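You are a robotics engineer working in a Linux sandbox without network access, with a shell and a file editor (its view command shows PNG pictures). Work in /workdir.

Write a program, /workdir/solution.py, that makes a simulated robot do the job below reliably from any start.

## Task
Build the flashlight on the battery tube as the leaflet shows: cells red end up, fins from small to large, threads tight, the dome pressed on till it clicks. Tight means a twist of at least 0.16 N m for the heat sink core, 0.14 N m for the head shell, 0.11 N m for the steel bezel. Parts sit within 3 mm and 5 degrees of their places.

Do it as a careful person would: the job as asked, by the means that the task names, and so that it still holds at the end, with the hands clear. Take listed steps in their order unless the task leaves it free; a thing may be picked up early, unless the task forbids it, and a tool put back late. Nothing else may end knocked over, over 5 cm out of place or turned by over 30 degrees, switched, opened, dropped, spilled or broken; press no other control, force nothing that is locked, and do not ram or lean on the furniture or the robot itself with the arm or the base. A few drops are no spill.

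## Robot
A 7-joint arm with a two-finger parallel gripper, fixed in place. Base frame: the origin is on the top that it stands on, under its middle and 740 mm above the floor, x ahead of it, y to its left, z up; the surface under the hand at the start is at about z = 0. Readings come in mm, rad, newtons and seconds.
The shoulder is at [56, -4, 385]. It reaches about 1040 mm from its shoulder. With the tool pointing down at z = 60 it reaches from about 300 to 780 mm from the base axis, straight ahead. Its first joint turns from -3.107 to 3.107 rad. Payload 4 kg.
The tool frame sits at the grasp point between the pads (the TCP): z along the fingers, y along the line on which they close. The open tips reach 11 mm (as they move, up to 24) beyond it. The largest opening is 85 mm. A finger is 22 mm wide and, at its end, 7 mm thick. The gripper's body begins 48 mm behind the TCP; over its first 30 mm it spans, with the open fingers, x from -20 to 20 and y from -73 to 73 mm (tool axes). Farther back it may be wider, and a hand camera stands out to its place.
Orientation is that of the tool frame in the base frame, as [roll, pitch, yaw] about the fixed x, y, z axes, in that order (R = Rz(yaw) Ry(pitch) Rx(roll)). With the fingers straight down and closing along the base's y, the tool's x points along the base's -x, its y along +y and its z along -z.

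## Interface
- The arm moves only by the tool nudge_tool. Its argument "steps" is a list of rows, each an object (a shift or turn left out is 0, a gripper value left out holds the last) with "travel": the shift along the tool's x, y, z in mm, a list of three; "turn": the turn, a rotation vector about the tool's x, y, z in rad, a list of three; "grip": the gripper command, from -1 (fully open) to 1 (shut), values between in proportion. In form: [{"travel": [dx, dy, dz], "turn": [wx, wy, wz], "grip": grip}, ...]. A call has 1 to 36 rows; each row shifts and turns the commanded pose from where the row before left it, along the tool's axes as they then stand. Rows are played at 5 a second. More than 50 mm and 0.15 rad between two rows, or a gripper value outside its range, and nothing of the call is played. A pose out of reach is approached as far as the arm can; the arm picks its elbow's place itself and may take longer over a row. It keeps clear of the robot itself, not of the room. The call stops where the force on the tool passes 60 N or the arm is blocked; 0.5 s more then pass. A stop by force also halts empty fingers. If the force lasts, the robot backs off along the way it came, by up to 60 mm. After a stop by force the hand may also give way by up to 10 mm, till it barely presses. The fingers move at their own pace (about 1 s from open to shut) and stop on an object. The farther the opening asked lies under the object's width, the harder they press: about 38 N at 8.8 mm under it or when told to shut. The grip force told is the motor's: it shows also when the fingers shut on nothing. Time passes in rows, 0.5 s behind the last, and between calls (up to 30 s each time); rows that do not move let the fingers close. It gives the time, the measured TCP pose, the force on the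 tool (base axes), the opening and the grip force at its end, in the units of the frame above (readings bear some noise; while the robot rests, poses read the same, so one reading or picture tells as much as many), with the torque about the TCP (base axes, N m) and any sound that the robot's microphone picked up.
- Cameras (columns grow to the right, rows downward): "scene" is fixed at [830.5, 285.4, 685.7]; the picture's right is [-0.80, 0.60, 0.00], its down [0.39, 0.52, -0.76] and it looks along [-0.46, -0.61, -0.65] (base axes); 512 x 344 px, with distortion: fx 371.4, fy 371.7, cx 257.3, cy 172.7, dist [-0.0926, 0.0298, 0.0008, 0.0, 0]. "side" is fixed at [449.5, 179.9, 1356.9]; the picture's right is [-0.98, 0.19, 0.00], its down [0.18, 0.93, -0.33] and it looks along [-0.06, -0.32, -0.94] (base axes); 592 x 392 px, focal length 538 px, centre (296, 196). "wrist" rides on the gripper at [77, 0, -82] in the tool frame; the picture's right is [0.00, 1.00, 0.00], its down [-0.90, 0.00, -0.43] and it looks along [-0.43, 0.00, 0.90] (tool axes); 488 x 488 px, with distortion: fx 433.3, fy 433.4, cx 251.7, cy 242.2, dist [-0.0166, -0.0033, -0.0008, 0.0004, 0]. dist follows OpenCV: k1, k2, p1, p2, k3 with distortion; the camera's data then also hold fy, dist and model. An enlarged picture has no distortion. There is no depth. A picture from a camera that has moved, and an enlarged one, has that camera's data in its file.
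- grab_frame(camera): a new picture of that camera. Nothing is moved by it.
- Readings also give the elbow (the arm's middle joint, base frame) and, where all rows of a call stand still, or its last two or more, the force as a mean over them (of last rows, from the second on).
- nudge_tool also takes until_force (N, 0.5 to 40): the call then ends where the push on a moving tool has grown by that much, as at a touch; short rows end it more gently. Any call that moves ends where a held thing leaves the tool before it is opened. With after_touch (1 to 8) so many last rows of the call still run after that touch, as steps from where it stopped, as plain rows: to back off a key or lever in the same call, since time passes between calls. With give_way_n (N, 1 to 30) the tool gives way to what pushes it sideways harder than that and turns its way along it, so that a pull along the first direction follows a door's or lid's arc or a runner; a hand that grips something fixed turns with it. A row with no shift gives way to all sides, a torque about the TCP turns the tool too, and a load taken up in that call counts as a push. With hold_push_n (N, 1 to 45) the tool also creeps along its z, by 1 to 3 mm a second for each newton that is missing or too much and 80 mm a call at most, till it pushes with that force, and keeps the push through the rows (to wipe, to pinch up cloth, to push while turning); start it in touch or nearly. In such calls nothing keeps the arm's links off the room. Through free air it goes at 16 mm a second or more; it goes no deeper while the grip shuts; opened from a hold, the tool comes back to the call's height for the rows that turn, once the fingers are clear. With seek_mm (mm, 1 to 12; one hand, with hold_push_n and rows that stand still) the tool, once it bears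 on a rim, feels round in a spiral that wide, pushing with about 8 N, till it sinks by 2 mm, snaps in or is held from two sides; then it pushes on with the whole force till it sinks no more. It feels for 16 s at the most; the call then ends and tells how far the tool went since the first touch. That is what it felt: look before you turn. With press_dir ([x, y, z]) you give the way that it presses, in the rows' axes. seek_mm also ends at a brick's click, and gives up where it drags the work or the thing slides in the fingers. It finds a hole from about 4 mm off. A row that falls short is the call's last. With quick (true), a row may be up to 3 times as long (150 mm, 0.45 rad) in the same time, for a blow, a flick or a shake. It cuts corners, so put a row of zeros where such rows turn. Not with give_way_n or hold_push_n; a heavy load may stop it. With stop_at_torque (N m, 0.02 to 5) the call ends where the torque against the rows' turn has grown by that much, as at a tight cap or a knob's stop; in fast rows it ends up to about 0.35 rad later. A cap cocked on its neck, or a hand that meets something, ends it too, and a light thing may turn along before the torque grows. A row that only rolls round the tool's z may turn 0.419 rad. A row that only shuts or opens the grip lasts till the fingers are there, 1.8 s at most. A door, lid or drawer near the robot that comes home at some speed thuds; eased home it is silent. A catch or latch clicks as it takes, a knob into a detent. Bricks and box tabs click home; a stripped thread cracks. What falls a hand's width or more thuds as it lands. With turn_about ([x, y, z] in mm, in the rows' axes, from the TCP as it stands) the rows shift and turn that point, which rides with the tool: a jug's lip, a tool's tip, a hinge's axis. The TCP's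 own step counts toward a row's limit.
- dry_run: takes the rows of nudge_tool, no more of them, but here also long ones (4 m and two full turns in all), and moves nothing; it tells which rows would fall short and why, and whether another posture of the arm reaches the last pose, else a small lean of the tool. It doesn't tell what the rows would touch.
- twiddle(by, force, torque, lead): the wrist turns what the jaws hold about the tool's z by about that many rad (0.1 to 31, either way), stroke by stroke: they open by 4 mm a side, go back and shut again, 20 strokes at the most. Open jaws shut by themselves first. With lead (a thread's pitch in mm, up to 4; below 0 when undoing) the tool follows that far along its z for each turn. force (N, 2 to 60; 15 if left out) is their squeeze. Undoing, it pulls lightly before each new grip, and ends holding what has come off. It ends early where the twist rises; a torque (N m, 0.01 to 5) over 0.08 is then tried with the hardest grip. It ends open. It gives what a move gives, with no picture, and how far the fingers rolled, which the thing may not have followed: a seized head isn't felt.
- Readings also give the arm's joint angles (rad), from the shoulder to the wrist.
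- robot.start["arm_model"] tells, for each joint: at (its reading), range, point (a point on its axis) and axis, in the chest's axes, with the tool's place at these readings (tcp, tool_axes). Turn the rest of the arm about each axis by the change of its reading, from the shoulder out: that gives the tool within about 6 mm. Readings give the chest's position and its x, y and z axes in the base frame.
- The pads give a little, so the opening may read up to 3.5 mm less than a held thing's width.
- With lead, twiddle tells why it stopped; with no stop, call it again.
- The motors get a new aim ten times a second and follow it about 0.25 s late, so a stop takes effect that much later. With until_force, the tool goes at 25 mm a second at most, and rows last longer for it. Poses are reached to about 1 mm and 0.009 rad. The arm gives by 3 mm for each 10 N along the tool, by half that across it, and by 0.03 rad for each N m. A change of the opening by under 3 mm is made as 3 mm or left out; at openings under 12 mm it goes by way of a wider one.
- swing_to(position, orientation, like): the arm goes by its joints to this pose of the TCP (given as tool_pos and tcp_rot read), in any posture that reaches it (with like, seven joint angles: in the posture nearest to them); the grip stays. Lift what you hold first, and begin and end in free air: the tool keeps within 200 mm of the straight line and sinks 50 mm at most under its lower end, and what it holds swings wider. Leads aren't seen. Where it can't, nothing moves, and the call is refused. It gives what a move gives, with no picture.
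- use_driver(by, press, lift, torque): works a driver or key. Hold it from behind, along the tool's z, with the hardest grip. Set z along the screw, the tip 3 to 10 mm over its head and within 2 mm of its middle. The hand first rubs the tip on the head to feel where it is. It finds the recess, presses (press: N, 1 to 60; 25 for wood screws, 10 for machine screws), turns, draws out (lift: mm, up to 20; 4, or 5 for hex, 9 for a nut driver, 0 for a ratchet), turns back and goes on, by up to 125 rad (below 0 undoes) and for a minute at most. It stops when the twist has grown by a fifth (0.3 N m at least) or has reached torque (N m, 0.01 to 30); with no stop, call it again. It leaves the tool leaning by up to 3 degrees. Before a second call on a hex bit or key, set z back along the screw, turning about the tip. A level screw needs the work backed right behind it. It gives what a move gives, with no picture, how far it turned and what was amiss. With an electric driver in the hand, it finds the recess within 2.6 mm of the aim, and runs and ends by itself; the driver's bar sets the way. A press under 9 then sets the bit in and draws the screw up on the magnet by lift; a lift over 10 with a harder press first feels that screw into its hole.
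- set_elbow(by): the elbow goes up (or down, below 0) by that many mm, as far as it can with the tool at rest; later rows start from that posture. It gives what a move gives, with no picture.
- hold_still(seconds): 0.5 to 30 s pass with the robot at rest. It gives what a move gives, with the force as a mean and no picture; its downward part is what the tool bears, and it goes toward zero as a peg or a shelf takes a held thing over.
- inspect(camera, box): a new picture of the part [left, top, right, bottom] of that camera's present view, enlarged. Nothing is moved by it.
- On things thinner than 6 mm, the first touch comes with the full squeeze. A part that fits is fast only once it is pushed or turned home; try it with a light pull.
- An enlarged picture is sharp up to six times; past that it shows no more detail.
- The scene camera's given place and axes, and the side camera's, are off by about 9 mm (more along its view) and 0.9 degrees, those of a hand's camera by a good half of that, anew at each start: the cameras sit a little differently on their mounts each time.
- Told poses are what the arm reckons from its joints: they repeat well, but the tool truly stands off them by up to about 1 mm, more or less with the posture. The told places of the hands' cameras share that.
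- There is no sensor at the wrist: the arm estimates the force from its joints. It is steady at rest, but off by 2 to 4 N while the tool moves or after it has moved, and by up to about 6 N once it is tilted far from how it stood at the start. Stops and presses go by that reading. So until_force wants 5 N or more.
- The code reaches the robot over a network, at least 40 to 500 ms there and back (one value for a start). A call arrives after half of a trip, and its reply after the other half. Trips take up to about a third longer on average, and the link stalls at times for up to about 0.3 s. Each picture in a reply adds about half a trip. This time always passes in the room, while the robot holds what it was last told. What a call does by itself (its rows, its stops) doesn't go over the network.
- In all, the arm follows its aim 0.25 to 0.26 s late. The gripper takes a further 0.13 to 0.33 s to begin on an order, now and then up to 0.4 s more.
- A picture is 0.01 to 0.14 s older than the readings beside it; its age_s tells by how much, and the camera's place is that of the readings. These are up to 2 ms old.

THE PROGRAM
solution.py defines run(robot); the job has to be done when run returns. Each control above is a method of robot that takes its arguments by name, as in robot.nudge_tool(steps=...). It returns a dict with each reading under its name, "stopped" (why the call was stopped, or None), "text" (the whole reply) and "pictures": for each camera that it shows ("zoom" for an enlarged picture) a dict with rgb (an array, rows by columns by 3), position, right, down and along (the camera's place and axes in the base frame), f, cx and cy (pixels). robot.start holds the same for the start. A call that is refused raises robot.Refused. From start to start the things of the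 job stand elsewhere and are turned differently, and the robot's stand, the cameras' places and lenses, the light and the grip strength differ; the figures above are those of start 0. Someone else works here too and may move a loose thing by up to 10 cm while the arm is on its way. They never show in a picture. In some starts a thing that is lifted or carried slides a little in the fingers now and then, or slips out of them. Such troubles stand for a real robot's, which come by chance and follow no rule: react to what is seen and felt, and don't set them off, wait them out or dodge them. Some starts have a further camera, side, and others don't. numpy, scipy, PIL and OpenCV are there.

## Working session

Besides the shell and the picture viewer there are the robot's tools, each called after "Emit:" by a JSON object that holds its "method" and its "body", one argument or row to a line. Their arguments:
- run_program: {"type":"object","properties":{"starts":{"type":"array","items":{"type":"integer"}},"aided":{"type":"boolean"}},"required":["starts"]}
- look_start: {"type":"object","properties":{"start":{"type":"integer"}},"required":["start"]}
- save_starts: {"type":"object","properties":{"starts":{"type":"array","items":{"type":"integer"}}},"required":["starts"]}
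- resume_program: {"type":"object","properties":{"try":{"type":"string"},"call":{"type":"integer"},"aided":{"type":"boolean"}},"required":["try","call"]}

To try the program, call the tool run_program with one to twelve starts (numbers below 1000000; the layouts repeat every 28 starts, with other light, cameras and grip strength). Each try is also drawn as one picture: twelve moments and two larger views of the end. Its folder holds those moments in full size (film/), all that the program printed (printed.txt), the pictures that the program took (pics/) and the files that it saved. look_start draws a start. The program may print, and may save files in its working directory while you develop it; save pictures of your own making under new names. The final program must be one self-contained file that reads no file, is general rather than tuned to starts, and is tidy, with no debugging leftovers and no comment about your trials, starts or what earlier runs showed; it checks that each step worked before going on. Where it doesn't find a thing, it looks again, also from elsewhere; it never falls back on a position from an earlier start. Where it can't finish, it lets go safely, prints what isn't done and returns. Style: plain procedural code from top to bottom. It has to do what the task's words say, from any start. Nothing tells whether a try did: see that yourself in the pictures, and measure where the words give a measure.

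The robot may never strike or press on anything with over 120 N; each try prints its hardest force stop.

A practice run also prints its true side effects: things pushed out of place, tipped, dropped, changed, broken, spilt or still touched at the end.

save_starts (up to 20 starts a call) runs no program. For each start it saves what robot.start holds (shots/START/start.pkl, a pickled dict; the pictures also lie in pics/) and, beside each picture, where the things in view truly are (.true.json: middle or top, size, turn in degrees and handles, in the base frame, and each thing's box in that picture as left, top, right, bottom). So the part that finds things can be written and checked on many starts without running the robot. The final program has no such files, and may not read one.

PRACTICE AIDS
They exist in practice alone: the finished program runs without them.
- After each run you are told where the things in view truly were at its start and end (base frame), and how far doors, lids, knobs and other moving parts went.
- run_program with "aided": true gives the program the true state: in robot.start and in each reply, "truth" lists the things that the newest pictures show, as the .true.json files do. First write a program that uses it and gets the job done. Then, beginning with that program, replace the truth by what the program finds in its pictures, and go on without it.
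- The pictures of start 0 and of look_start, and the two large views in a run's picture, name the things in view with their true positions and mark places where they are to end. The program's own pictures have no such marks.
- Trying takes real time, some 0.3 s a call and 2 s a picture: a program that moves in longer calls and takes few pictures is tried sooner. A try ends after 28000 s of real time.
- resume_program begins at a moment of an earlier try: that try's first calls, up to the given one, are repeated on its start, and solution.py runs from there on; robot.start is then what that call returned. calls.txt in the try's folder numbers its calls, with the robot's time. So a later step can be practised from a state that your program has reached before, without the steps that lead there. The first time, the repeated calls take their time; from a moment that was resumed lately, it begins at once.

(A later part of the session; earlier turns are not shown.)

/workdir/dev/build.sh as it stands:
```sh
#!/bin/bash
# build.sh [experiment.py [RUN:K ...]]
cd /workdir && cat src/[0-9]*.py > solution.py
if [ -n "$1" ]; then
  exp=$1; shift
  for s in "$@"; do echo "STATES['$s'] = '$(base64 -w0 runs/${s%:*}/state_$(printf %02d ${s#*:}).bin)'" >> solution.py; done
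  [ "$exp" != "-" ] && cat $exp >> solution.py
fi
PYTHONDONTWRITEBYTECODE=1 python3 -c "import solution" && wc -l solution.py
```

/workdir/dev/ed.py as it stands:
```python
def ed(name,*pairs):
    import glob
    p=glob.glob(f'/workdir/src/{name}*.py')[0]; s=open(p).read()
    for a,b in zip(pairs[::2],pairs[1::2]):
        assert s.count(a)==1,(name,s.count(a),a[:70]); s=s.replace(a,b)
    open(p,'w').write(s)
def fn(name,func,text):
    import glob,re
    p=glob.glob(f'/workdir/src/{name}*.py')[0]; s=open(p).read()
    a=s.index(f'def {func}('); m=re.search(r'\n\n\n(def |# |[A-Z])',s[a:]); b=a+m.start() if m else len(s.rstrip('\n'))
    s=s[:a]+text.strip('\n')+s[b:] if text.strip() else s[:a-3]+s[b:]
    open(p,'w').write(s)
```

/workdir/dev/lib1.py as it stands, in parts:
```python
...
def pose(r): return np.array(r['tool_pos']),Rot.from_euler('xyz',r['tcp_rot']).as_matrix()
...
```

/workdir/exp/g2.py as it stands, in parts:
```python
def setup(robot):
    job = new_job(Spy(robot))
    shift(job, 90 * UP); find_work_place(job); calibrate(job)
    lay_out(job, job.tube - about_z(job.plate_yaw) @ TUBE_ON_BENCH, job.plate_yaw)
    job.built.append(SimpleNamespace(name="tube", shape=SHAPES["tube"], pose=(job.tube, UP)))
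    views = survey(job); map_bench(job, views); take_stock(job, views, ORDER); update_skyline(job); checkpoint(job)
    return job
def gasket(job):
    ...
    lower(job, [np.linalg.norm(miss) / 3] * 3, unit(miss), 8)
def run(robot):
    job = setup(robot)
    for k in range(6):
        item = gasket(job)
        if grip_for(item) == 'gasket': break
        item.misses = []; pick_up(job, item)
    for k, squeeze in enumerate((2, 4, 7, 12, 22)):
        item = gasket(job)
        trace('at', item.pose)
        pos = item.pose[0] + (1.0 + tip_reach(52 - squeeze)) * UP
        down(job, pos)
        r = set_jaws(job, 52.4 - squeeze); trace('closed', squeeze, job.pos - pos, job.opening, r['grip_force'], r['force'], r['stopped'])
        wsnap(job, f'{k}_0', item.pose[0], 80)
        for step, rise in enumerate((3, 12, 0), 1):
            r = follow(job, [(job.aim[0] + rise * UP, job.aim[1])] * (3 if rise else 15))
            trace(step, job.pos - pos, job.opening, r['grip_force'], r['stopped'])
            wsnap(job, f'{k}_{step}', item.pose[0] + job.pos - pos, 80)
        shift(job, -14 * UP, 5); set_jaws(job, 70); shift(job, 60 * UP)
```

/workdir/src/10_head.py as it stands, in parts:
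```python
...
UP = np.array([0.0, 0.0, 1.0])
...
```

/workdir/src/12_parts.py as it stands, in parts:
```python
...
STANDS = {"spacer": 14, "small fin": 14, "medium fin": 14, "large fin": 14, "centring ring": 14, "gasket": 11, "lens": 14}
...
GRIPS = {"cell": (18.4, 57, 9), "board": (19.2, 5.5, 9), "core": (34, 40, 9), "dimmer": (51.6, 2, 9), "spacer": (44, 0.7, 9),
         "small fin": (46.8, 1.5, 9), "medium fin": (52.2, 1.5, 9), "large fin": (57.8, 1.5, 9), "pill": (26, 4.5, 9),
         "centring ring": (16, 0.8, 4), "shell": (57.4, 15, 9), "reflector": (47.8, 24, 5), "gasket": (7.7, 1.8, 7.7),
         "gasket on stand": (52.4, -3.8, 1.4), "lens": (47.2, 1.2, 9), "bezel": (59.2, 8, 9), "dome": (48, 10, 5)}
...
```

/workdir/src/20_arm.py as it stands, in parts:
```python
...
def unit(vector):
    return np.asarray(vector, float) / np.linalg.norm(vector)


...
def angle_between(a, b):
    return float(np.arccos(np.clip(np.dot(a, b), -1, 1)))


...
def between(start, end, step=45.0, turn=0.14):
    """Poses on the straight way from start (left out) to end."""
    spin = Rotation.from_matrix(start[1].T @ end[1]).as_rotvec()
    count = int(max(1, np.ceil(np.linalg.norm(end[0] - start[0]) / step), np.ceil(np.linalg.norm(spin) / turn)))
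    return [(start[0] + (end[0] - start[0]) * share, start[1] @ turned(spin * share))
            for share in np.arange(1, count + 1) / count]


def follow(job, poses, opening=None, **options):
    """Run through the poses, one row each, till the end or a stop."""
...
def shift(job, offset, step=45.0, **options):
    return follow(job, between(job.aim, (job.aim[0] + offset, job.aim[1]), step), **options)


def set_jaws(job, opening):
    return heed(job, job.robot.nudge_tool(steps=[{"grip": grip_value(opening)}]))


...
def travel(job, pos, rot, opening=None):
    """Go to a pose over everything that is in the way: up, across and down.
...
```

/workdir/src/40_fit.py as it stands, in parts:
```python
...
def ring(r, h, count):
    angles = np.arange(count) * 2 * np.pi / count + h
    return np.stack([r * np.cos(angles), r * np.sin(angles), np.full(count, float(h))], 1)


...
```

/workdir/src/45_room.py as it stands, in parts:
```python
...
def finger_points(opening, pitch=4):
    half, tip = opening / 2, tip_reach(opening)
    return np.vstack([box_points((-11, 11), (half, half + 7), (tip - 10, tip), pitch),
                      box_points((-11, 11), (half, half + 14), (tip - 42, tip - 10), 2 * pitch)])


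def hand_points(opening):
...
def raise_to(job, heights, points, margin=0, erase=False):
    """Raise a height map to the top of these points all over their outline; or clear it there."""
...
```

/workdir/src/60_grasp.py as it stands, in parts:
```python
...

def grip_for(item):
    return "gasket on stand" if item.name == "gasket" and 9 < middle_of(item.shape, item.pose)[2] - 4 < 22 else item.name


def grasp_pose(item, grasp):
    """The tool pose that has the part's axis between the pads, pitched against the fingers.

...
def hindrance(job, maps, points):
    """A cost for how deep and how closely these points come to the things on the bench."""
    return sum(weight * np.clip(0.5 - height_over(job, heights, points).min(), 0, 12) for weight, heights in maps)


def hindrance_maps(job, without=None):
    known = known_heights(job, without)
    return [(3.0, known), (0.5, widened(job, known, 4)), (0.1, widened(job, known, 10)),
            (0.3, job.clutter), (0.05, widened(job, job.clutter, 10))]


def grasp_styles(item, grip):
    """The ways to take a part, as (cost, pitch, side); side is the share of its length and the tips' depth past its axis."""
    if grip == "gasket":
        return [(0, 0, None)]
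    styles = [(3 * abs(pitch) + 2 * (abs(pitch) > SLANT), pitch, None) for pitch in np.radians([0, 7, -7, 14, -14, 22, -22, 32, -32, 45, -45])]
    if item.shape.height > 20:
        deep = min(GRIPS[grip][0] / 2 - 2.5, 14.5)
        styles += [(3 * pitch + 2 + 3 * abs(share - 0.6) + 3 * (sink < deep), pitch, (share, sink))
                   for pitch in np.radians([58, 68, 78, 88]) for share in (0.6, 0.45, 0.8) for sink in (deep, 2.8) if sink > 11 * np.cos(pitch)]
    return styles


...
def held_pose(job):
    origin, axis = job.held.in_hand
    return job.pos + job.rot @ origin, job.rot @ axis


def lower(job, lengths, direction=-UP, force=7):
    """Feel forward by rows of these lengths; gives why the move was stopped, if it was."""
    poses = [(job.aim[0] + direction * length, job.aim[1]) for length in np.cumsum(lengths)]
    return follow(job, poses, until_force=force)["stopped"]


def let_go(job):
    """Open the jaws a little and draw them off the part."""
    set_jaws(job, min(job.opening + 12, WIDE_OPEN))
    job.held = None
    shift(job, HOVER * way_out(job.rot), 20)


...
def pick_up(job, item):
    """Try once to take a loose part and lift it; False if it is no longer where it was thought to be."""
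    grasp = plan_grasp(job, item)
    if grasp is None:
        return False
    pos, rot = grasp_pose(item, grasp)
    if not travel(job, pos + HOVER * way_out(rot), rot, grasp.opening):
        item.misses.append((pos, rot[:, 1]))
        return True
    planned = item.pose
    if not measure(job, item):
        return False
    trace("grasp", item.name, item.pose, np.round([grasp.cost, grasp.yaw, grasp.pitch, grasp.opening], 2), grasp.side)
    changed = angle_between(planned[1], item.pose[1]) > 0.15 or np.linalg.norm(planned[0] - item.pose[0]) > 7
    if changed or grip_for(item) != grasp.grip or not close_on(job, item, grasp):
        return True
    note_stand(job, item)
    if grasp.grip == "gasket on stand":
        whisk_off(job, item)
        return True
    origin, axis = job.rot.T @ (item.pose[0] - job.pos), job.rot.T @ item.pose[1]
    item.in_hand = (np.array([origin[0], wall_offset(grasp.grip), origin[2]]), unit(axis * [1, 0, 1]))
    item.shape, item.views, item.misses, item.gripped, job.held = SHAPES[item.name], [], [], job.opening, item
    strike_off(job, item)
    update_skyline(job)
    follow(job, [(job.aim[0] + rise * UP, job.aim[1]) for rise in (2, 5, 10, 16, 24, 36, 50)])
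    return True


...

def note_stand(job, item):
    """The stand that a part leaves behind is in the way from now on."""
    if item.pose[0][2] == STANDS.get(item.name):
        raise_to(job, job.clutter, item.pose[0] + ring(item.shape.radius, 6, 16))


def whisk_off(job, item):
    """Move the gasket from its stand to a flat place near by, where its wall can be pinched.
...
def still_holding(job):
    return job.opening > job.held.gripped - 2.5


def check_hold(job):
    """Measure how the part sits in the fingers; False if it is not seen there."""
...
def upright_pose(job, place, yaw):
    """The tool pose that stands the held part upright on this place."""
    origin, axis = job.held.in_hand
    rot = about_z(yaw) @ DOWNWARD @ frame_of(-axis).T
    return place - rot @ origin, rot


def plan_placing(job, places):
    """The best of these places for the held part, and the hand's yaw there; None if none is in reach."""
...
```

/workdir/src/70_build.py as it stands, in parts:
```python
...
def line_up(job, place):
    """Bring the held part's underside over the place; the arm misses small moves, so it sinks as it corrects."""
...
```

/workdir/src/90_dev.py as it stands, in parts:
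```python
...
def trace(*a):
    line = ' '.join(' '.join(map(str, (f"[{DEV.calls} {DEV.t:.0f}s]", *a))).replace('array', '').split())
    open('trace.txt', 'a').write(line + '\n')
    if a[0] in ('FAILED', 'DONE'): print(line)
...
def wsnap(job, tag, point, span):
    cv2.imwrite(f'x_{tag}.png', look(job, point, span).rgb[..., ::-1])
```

View /workdir/dev/a.png

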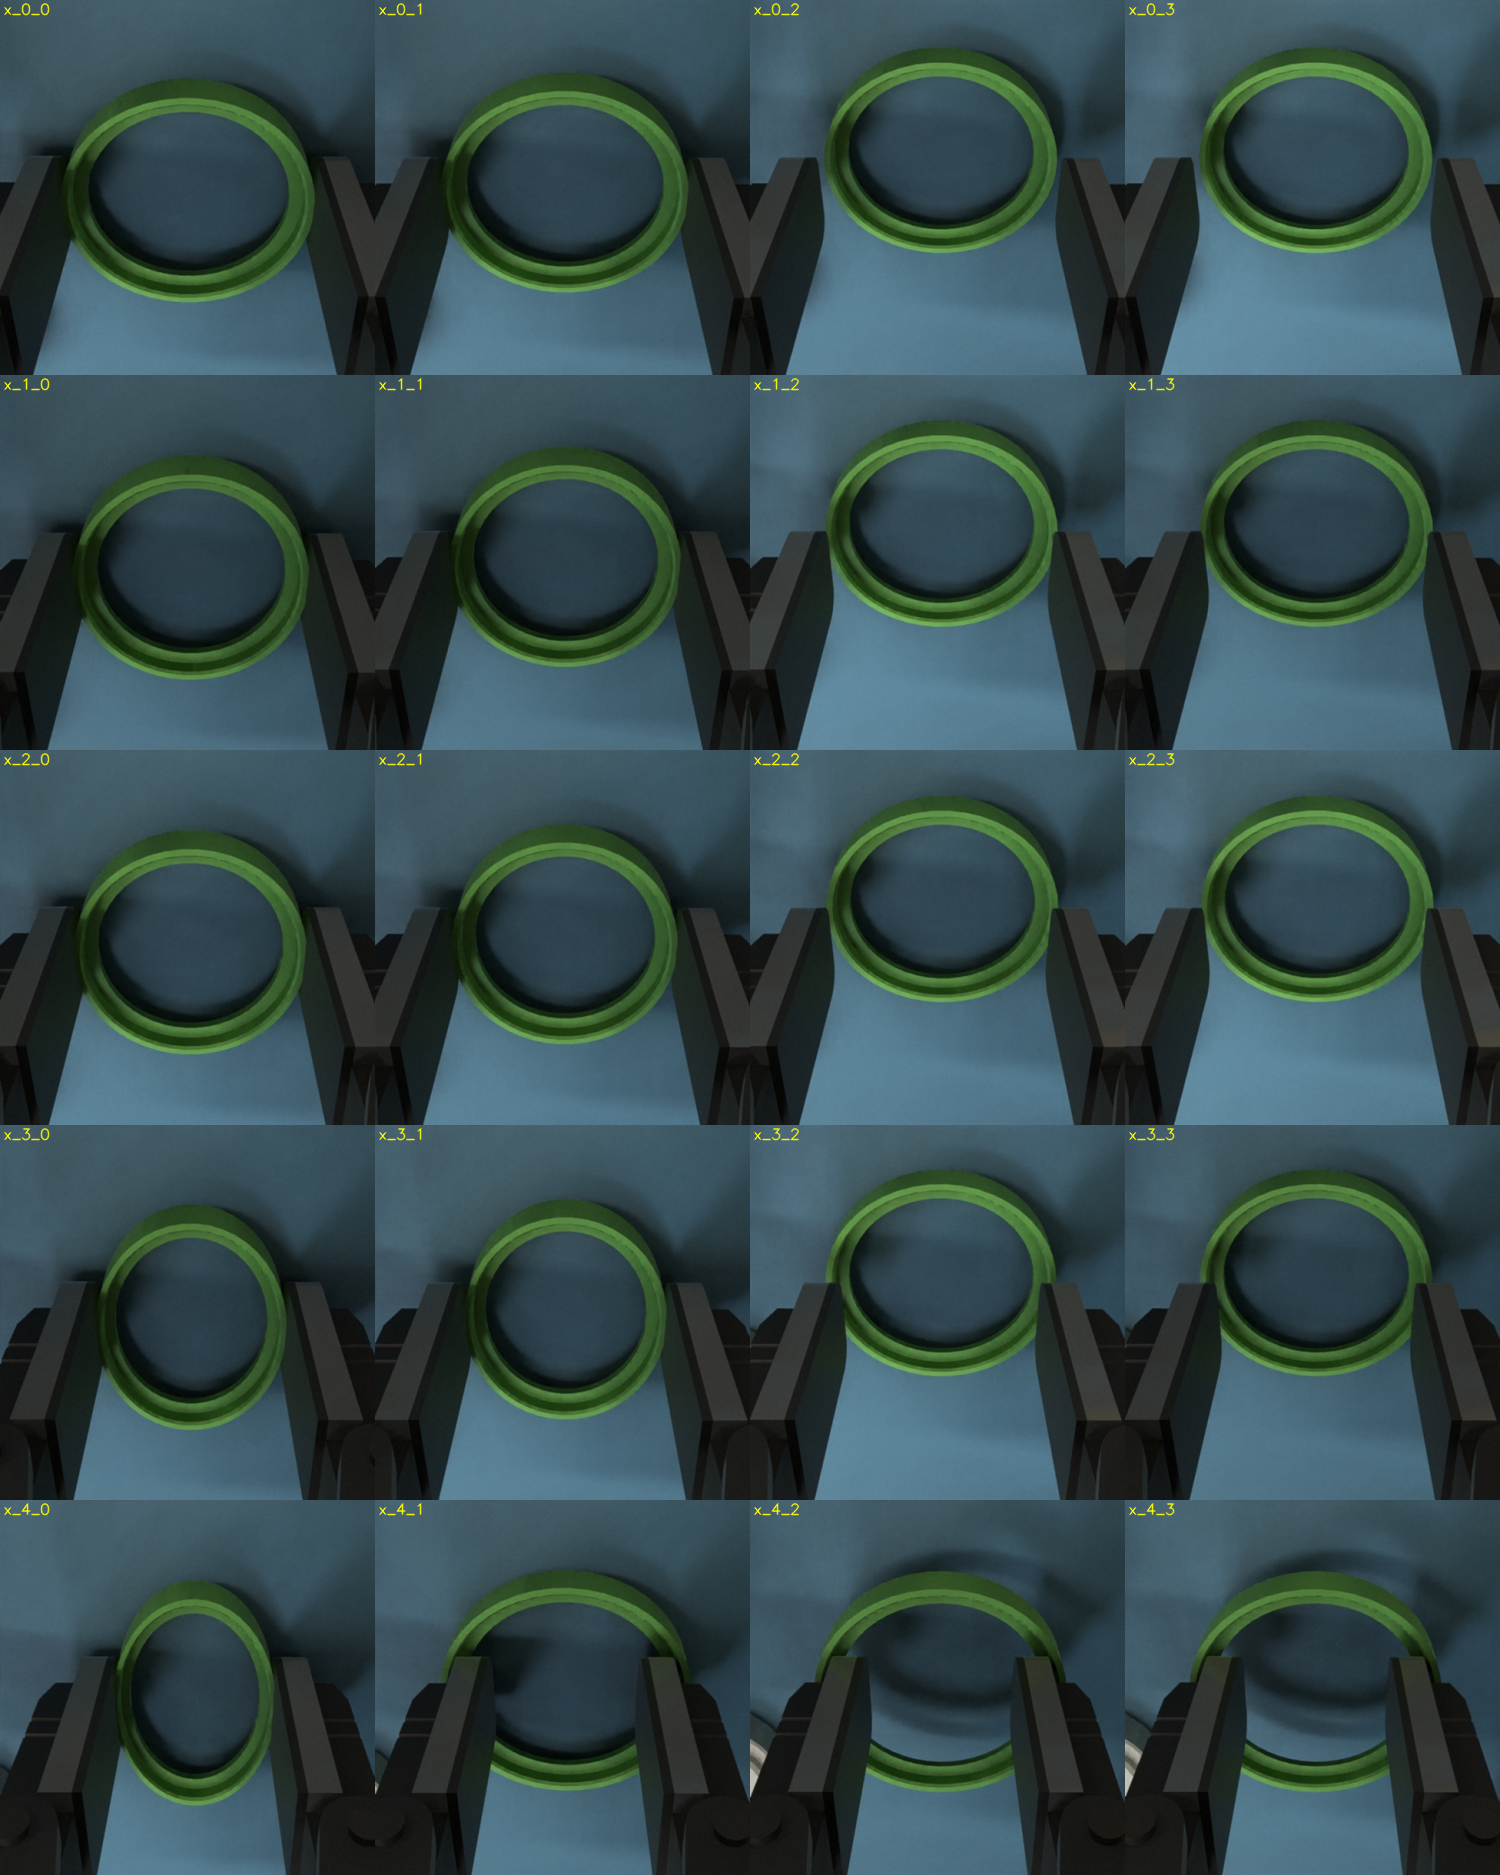

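```bash
cd /workdir && cat > /tmp/e4.py <<'E'
from ed import *
fn('60','grip_for','''
def grip_for(item):
    """The gasket's wall cannot be pinched while the peg of its stand fills it."""
    highest = item.pose[0][2] + item.shape.radius * np.hypot(*item.pose[1][:2])
    return "gasket on stand" if item.name == "gasket" and item.pose[0][2] > 9.5 and highest < 15.5 else item.name
''')
fn('60','note_stand','''
def note_stand(job, item):
    """The stand that a part leaves behind is in the way from now on."""
    if item.pose[0][2] == STANDS.get(item.name):
        raise_to(job, job.floor, item.pose[0] + ring(item.shape.radius - 1, 0, 16))
        raise_to(job, job.floor, item.pose[0] + ring(item.shape.corners[:, 0].min() or 5, 5.3, 16))
''')
fn('60','whisk_off','''
def unseat(job, item):
    """Shift the gasket onto the peg of its stand, where its wall can be pinched.

    Held across, it gives way and slides out at once, so it is flicked up and pushed along by one finger.
    """
    maps, (start, rot) = hindrance_maps(job, item), job.aim
    points = np.vstack([finger_points(job.opening + 12), hand_points(job.opening)]) @ rot.T + start + 13 * UP
    way = min((rot[:, 1] * side for side in (1, -1)), key=lambda way: hindrance(job, maps, points + 22 * way))
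    stopped = follow(job, [(start + lift * UP + push * way, rot) for lift, push in WHISK])["stopped"]
    trace("whisked", job.pos - start, job.opening, stopped)
    item.pose = (item.pose[0] + 3 * UP + (job.pos - start) * [1, 1, 0], unit(UP + 0.2 * way))
    item.views, item.misses = [], []
    let_go(job)
WHISK = ((15, 0), (14, 8), (13, 22))
''')
ed('60','whisk_off(job, item)\n        return','unseat(job, item)\n        return')
ed('60','''    if grip == "gasket":
        return [(0, 0, None)]''','''    if item.name == "gasket":
        return [(3 * abs(pitch), pitch, None) for pitch in ((0,) if grip == "gasket" else (0, 0.12, -0.12))]''')
E
dev/py /tmp/e4.py; python3 - <<'E'
s=open('/workdir/exp/g2.py').read()
s=s[:s.index('def run(')]+'''
def run(robot):
    global WHISK
    job = setup(robot)
    home = gasket(job).pose[0]
    variants = [(1.4, -3.8, ((15, 0), (14, 8), (13, 22))), (2.4, -3.8, ((15, 0), (14, 8), (13, 22))), (0.7, -3.8, ((15, 0), (14, 8), (13, 22))),
                (1.4, 0.7, ((11, 0), (10, 8), (9, 22))), (1.4, -3.8, ((22, 0), (16, 10), (13, 22)))]
    for k in range(10):
        squeeze, height, WHISK = variants[k % 5]
        GRIPS["gasket on stand"] = (52.4, height, squeeze)
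        out = []
        for n in range(6):
            item = gasket(job); item.misses = []
            out.append((np.round(np.linalg.norm((item.pose[0] - home)[:2])), round(item.pose[0][2], 1), round(angle_between(item.pose[1], UP), 2)))
            if n == 1: wsnap(job, f'{k}', item.pose[0], 90)
            pick_up(job, item)
            if job.held and still_holding(job): break
            job.held = None
        trace('RESULT', variants[k % 5][:2], k % 5, np.array(out).tolist(), job.opening)
        if not job.held: break
        item = job.held
        yaw = plan_placing(job, [(0, home + 15 * UP)])[1]
        travel(job, *upright_pose(job, home + 30 * UP, yaw)); check_hold(job)
        follow(job, between(job.aim, upright_pose(job, home + 14 * UP, yaw), 10, 0.06)); line_up(job, home)
        lower(job, [1] * int(held_pose(job)[0][2] - 15), force=6)
        set_jaws(job, job.opening + 8); job.held = None; shift(job, 60 * UP, 20)
        item.pose = (home, UP); job.loose.append(item)
'''
open('/workdir/exp/g3.py','w').write(s)
E
dev/build.sh exp/g3.py
```

```text
1619 solution.py
```

Emit:
{"method": "run_program", "body": {
  "starts": [5,10,20]
}}

```text
start 5: the program ran to its end; ended at 301 s after 187 calls; force stops 0; side effects: none; picture: runs/035_start5/film.png
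truly, at the start (base frame, mm): yellow cell middle [448.0, -314.0, 38.0], turned -169.0 degrees; yellow cell middle [411.0, -404.0, 33.0], turned -180.0 degrees; yellow cell middle [357.0, -410.0, 33.0], turned 61.0 degrees; driver board middle [514.0, -243.0, 11.0], turned -176.0 degrees; dimmer ring middle [582.0, -84.0, 5.0], turned -41.0 degrees; spacer ring middle [731.0, -202.0, 17.0], turned -177.0 degrees; small copper fin middle [651.0, -288.0, 18.0], turned -177.0 degrees; spacer ring middle [735.0, -284.0, 17.0], turned -177.0 degrees; medium copper fin middle [655.0, -370.0, 18.0], turned -177.0 degrees; spacer ring middle [739.0, -366.0, 17.0], turned -177.0 degrees; large copper fin middle [647.0, -206.0, 18.0], turned -177.0 degrees; led pill middle [413.0, -125.0, 7.0], turned -144.0 degrees; reflector middle [246.0, -364.0, 22.0], turned -62.0 degrees; glow gasket middle [185.0, -283.0, 15.0], turned -180.0 degrees; domed lens middle [185.0, -201.0, 19.0], turned -180.0 degrees; heat sink core middle [570.0, -332.0, 29.0], turned 171.0 degrees
truly, at the end (base frame, mm): yellow cell middle [448.0, -314.0, 38.0], turned -169.0 degrees; yellow cell middle [411.0, -404.0, 33.0], turned -180.0 degrees; yellow cell middle [357.0, -410.0, 33.0], turned 61.0 degrees; driver board middle [514.0, -243.0, 11.0], turned -176.0 degrees; dimmer ring middle [582.0, -84.0, 5.0], turned -41.0 degrees; spacer ring middle [731.0, -202.0, 17.0], turned -177.0 degrees; small copper fin middle [651.0, -288.0, 18.0], turned -177.0 degrees; spacer ring middle [735.0, -284.0, 17.0], turned -177.0 degrees; medium copper fin middle [655.0, -370.0, 18.0], turned -177.0 degrees; spacer ring middle [739.0, -366.0, 17.0], turned -177.0 degrees; large copper fin middle [647.0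, -206.0, 18.0], turned -177.0 degrees; led pill middle [413.0, -125.0, 7.0], turned -144.0 degrees; centring ring middle [269.0, -283.0, 17.0], turned -180.0 degrees; reflector middle [246.0, -364.0, 22.0], turned -62.0 degrees; glow gasket middle [177.0, -273.0, 16.0], turned 11.0 degrees; domed lens middle [185.0, -201.0, 19.0], turned -180.0 degrees

start 10: the program ran to its end; ended at 126 s after 87 calls; force stops 0; side effects: none; picture: runs/035_start10/film.png
truly, at the start (base frame, mm): yellow cell middle [549.0, 350.0, 38.0], turned -6.0 degrees; yellow cell middle [597.0, 345.0, 38.0], turned 34.0 degrees; yellow cell middle [645.0, 401.0, 33.0], turned -20.0 degrees; driver board middle [475.0, 276.0, 13.0], turned 71.0 degrees; dimmer ring middle [488.0, 91.0, 5.0], turned -80.0 degrees; spacer ring middle [297.0, 212.0, 17.0], turned 5.0 degrees; small copper fin middle [373.0, 301.0, 18.0], turned 5.0 degrees; spacer ring middle [289.0, 294.0, 17.0], turned 5.0 degrees; medium copper fin middle [365.0, 383.0, 18.0], turned 5.0 degrees; spacer ring middle [281.0, 375.0, 17.0], turned 5.0 degrees; large copper fin middle [380.0, 220.0, 18.0], turned 5.0 degrees; led pill middle [735.0, 67.0, 7.0], turned -142.0 degrees; centring ring middle [731.0, 283.0, 17.0], turned 0.0 degrees; reflector middle [841.0, 388.0, 22.0], turned 88.0 degrees; glow gasket middle [815.0, 283.0, 15.0], turned 0.0 degrees; domed lens middle [815.0, 201.0, 19.0], turned 0.0 degrees
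truly, at the end (base frame, mm): yellow cell middle [549.0, 350.0, 38.0], turned -6.0 degrees; yellow cell middle [597.0, 345.0, 38.0], turned 34.0 degrees; yellow cell middle [645.0, 401.0, 33.0], turned -20.0 degrees; driver board middle [475.0, 276.0, 13.0], turned 71.0 degrees; dimmer ring middle [488.0, 91.0, 5.0], turned -80.0 degrees; spacer ring middle [297.0, 212.0, 17.0], turned 5.0 degrees; small copper fin middle [373.0, 301.0, 18.0], turned 5.0 degrees; spacer ring middle [289.0, 294.0, 17.0], turned 5.0 degrees; medium copper fin middle [365.0, 383.0, 18.0], turned 5.0 degrees; spacer ring middle [281.0, 375.0, 17.0], turned 5.0 degrees; large copper fin middle [380.0, 220.0, 18.0], turned 5.0 degrees; led pill middle [735.0, 67.0, 7.0], turned -142.0 degrees; centring ring middle [731.0, 283.0, 17.0], turned 0.0 degrees; reflector middle [841.0, 388.0, 22.0], turned 88.0 degrees; glow gasket middle [815.0, 283.0, 15.0], turned 0.0 degrees; domed lens middle [815.0, 201.0, 19.0], turned 0.0 degrees

start 20: the program ran to its end; ended at 474 s after 285 calls; force stops 0; side effects: none; picture: runs/035_start20/film.png
truly, at the start (base frame, mm): yellow cell middle [356.0, -363.0, 33.0], turned 98.0 degrees; yellow cell middle [281.0, -346.0, 33.0], turned 8.0 degrees; yellow cell middle [231.0, -331.0, 9.0], turned 8.0 degrees; driver board middle [357.0, -63.0, 7.0], turned 28.0 degrees; dimmer ring middle [290.0, -166.0, 5.0], turned 14.0 degrees; spacer ring middle [599.0, -251.0, 17.0], turned 180.0 degrees; small copper fin middle [515.0, -333.0, 18.0], turned -180.0 degrees; spacer ring middle [599.0, -333.0, 17.0], turned 180.0 degrees; medium copper fin middle [515.0, -415.0, 18.0], turned -180.0 degrees; spacer ring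 middle [599.0, -415.0, 17.0], turned 180.0 degrees; large copper fin middle [515.0, -251.0, 18.0], turned -180.0 degrees; led pill middle [0.0, -452.0, 13.0], turned -151.0 degrees; centring ring middle [169.0, -333.0, 17.0], turned -180.0 degrees; reflector middle [77.0, -156.0, 16.0], turned 23.0 degrees; glow gasket middle [85.0, -333.0, 15.0], turned -180.0 degrees; domed lens middle [85.0, -251.0, 19.0], turned -180.0 degrees
truly, at the end (base frame, mm): yellow cell middle [356.0, -363.0, 33.0], turned 98.0 degrees; yellow cell middle [281.0, -346.0, 33.0], turned 8.0 degrees; yellow cell middle [231.0, -331.0, 9.0], turned 8.0 degrees; driver board middle [357.0, -63.0, 7.0], turned 28.0 degrees; dimmer ring middle [290.0, -166.0, 5.0], turned 14.0 degrees; spacer ring middle [599.0, -251.0, 17.0], turned 180.0 degrees; small copper fin middle [515.0, -333.0, 18.0], turned -180.0 degrees; spacer ring middle [599.0, -333.0, 17.0], turned 180.0 degrees; medium copper fin middle [515.0, -415.0, 18.0], turned -180.0 degrees; spacer ring middle [599.0, -415.0, 17.0], turned 180.0 degrees; large copper fin middle [515.0, -251.0, 18.0], turned -180.0 degrees; led pill middle [0.0, -452.0, 13.0], turned -151.0 degrees; centring ring middle [169.0, -333.0, 17.0], turned -180.0 degrees; reflector middle [77.0, -156.0, 16.0], turned 23.0 degrees; glow gasket middle [85.0, -332.0, 15.0], turned 152.0 degrees; domed lens middle [85.0, -251.0, 19.0], turned -180.0 degrees
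```

```bash
cd /workdir; ls; ls src exp dev; wc -l src/*; grep -h "RESULT\|whisked\|missed\|search" runs/035_start{5,10,20}/trace.txt | cut -c1-220 | head -80
```

```text
dev
exp
pics
runs
shots
solution.py
src
start0
dev:
a.png
b.png
ba.py
ba2.py
ba3.py
build.sh
c.png
centres.pkl
d.py
ed.py
fits.py
grid.py
lib0.py
lib1.py
m0.png
m12.png
m18.png
m24.png
m6.png
mont.py
mosaic.py
ortho.py
pgrid.py
prof.py
prof2.py
py
refine.py
stock.py
stock2.py
sum.sh
xs.py

exp:
dome.py
elbow.py
g2.py
g3.py
gasket.py
undo.py

src:
10_head.py
12_parts.py
20_arm.py
30_camera.py
40_fit.py
45_room.py
50_bench.py
52_find.py
60_grasp.py
70_build.py
80_run.py
90_dev.py
   33 src/10_head.py
   71 src/12_parts.py
  188 src/20_arm.py
  111 src/30_camera.py
  220 src/40_fit.py
  100 src/45_room.py
  152 src/50_bench.py
  150 src/52_find.py
  315 src/60_grasp.py
  120 src/70_build.py
   33 src/80_run.py
   79 src/90_dev.py
 1572 total
[132 217s] whisked [21.8 7.09 12.35] 51.1 None
[150 247s] RESULT (1.4, -3.8) 0 [[0.0, 11.0, 0.0], [21.0, 13.0, 0.24]] 4.3
[172 284s] whisked [-10.74 7.7 15.05] 49.9 stopped in row 3: the held thing left the tool; the commanded pose is now the measured one
[187 300s] RESULT (2.4, -3.8) 1 [[1.0, 11.0, 0.0], [12.0, 12.9, 0.24], [12.0, 12.5, 0.24], [12.0, 12.4, 0.24], [12.0, 12.4, 0.24], [12.0, 12.4, 0.24]] 69.8
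[87 106s] RESULT (1.4, -3.8) 0 [[0.0, 11.0, 0.0], [0.0, 11.0, 0.0], [0.0, 11.0, 0.0], [0.0, 11.0, 0.0], [0.0, 11.0, 0.0], [0.0, 11.0, 0.0]] 85.1
[92 170s] whisked [21.58 -0.82 12.75] 51.4 None
[110 200s] RESULT (1.4, -3.8) 0 [[0.0, 11.0, 0.0], [21.0, 13.1, 0.24]] 6.7
[134 241s] whisked [15.51 14.78 12.51] 50.3 None
[155 279s] RESULT (2.4, -3.8) 1 [[1.0, 11.0, 0.0], [21.0, 12.9, 0.24]] 3.7
[174 310s] whisked [20.76 5.53 12.21] 52.5 None
[179 316s] search gasket [ 104.7 -326.86 14. ]
[196 342s] whisked [-20.7 5.39 13.25] 52.5 None
[201 349s] search gasket [ 63.7 -326.7 14. ]
[219 377s] whisked [20.87 5.46 12.41] 52.5 None
[224 383s] search gasket [ 105.46 -326.89 14. ]
[240 408s] whisked [22.13 0.09 11.85] 52.5 None
[245 414s] search gasket [ 106.26 -332.11 14. ]
[261 438s] whisked [21.79 -0.33 12.25] 52.5 None
[266 443s] search gasket [ 105.89 -332.76 14. ]
[283 470s] whisked [20.97 5.71 12.41] 52.5 None
[285 474s] RESULT (0.7, -3.8) 2 [[1.0, 11.0, 0.0], [1.0, 11.0, 0.0], [0.0, 11.0, 0.0], [0.0, 11.0, 0.0], [1.0, 11.0, 0.0], [1.0, 11.0, 0.0]] 64.4
```

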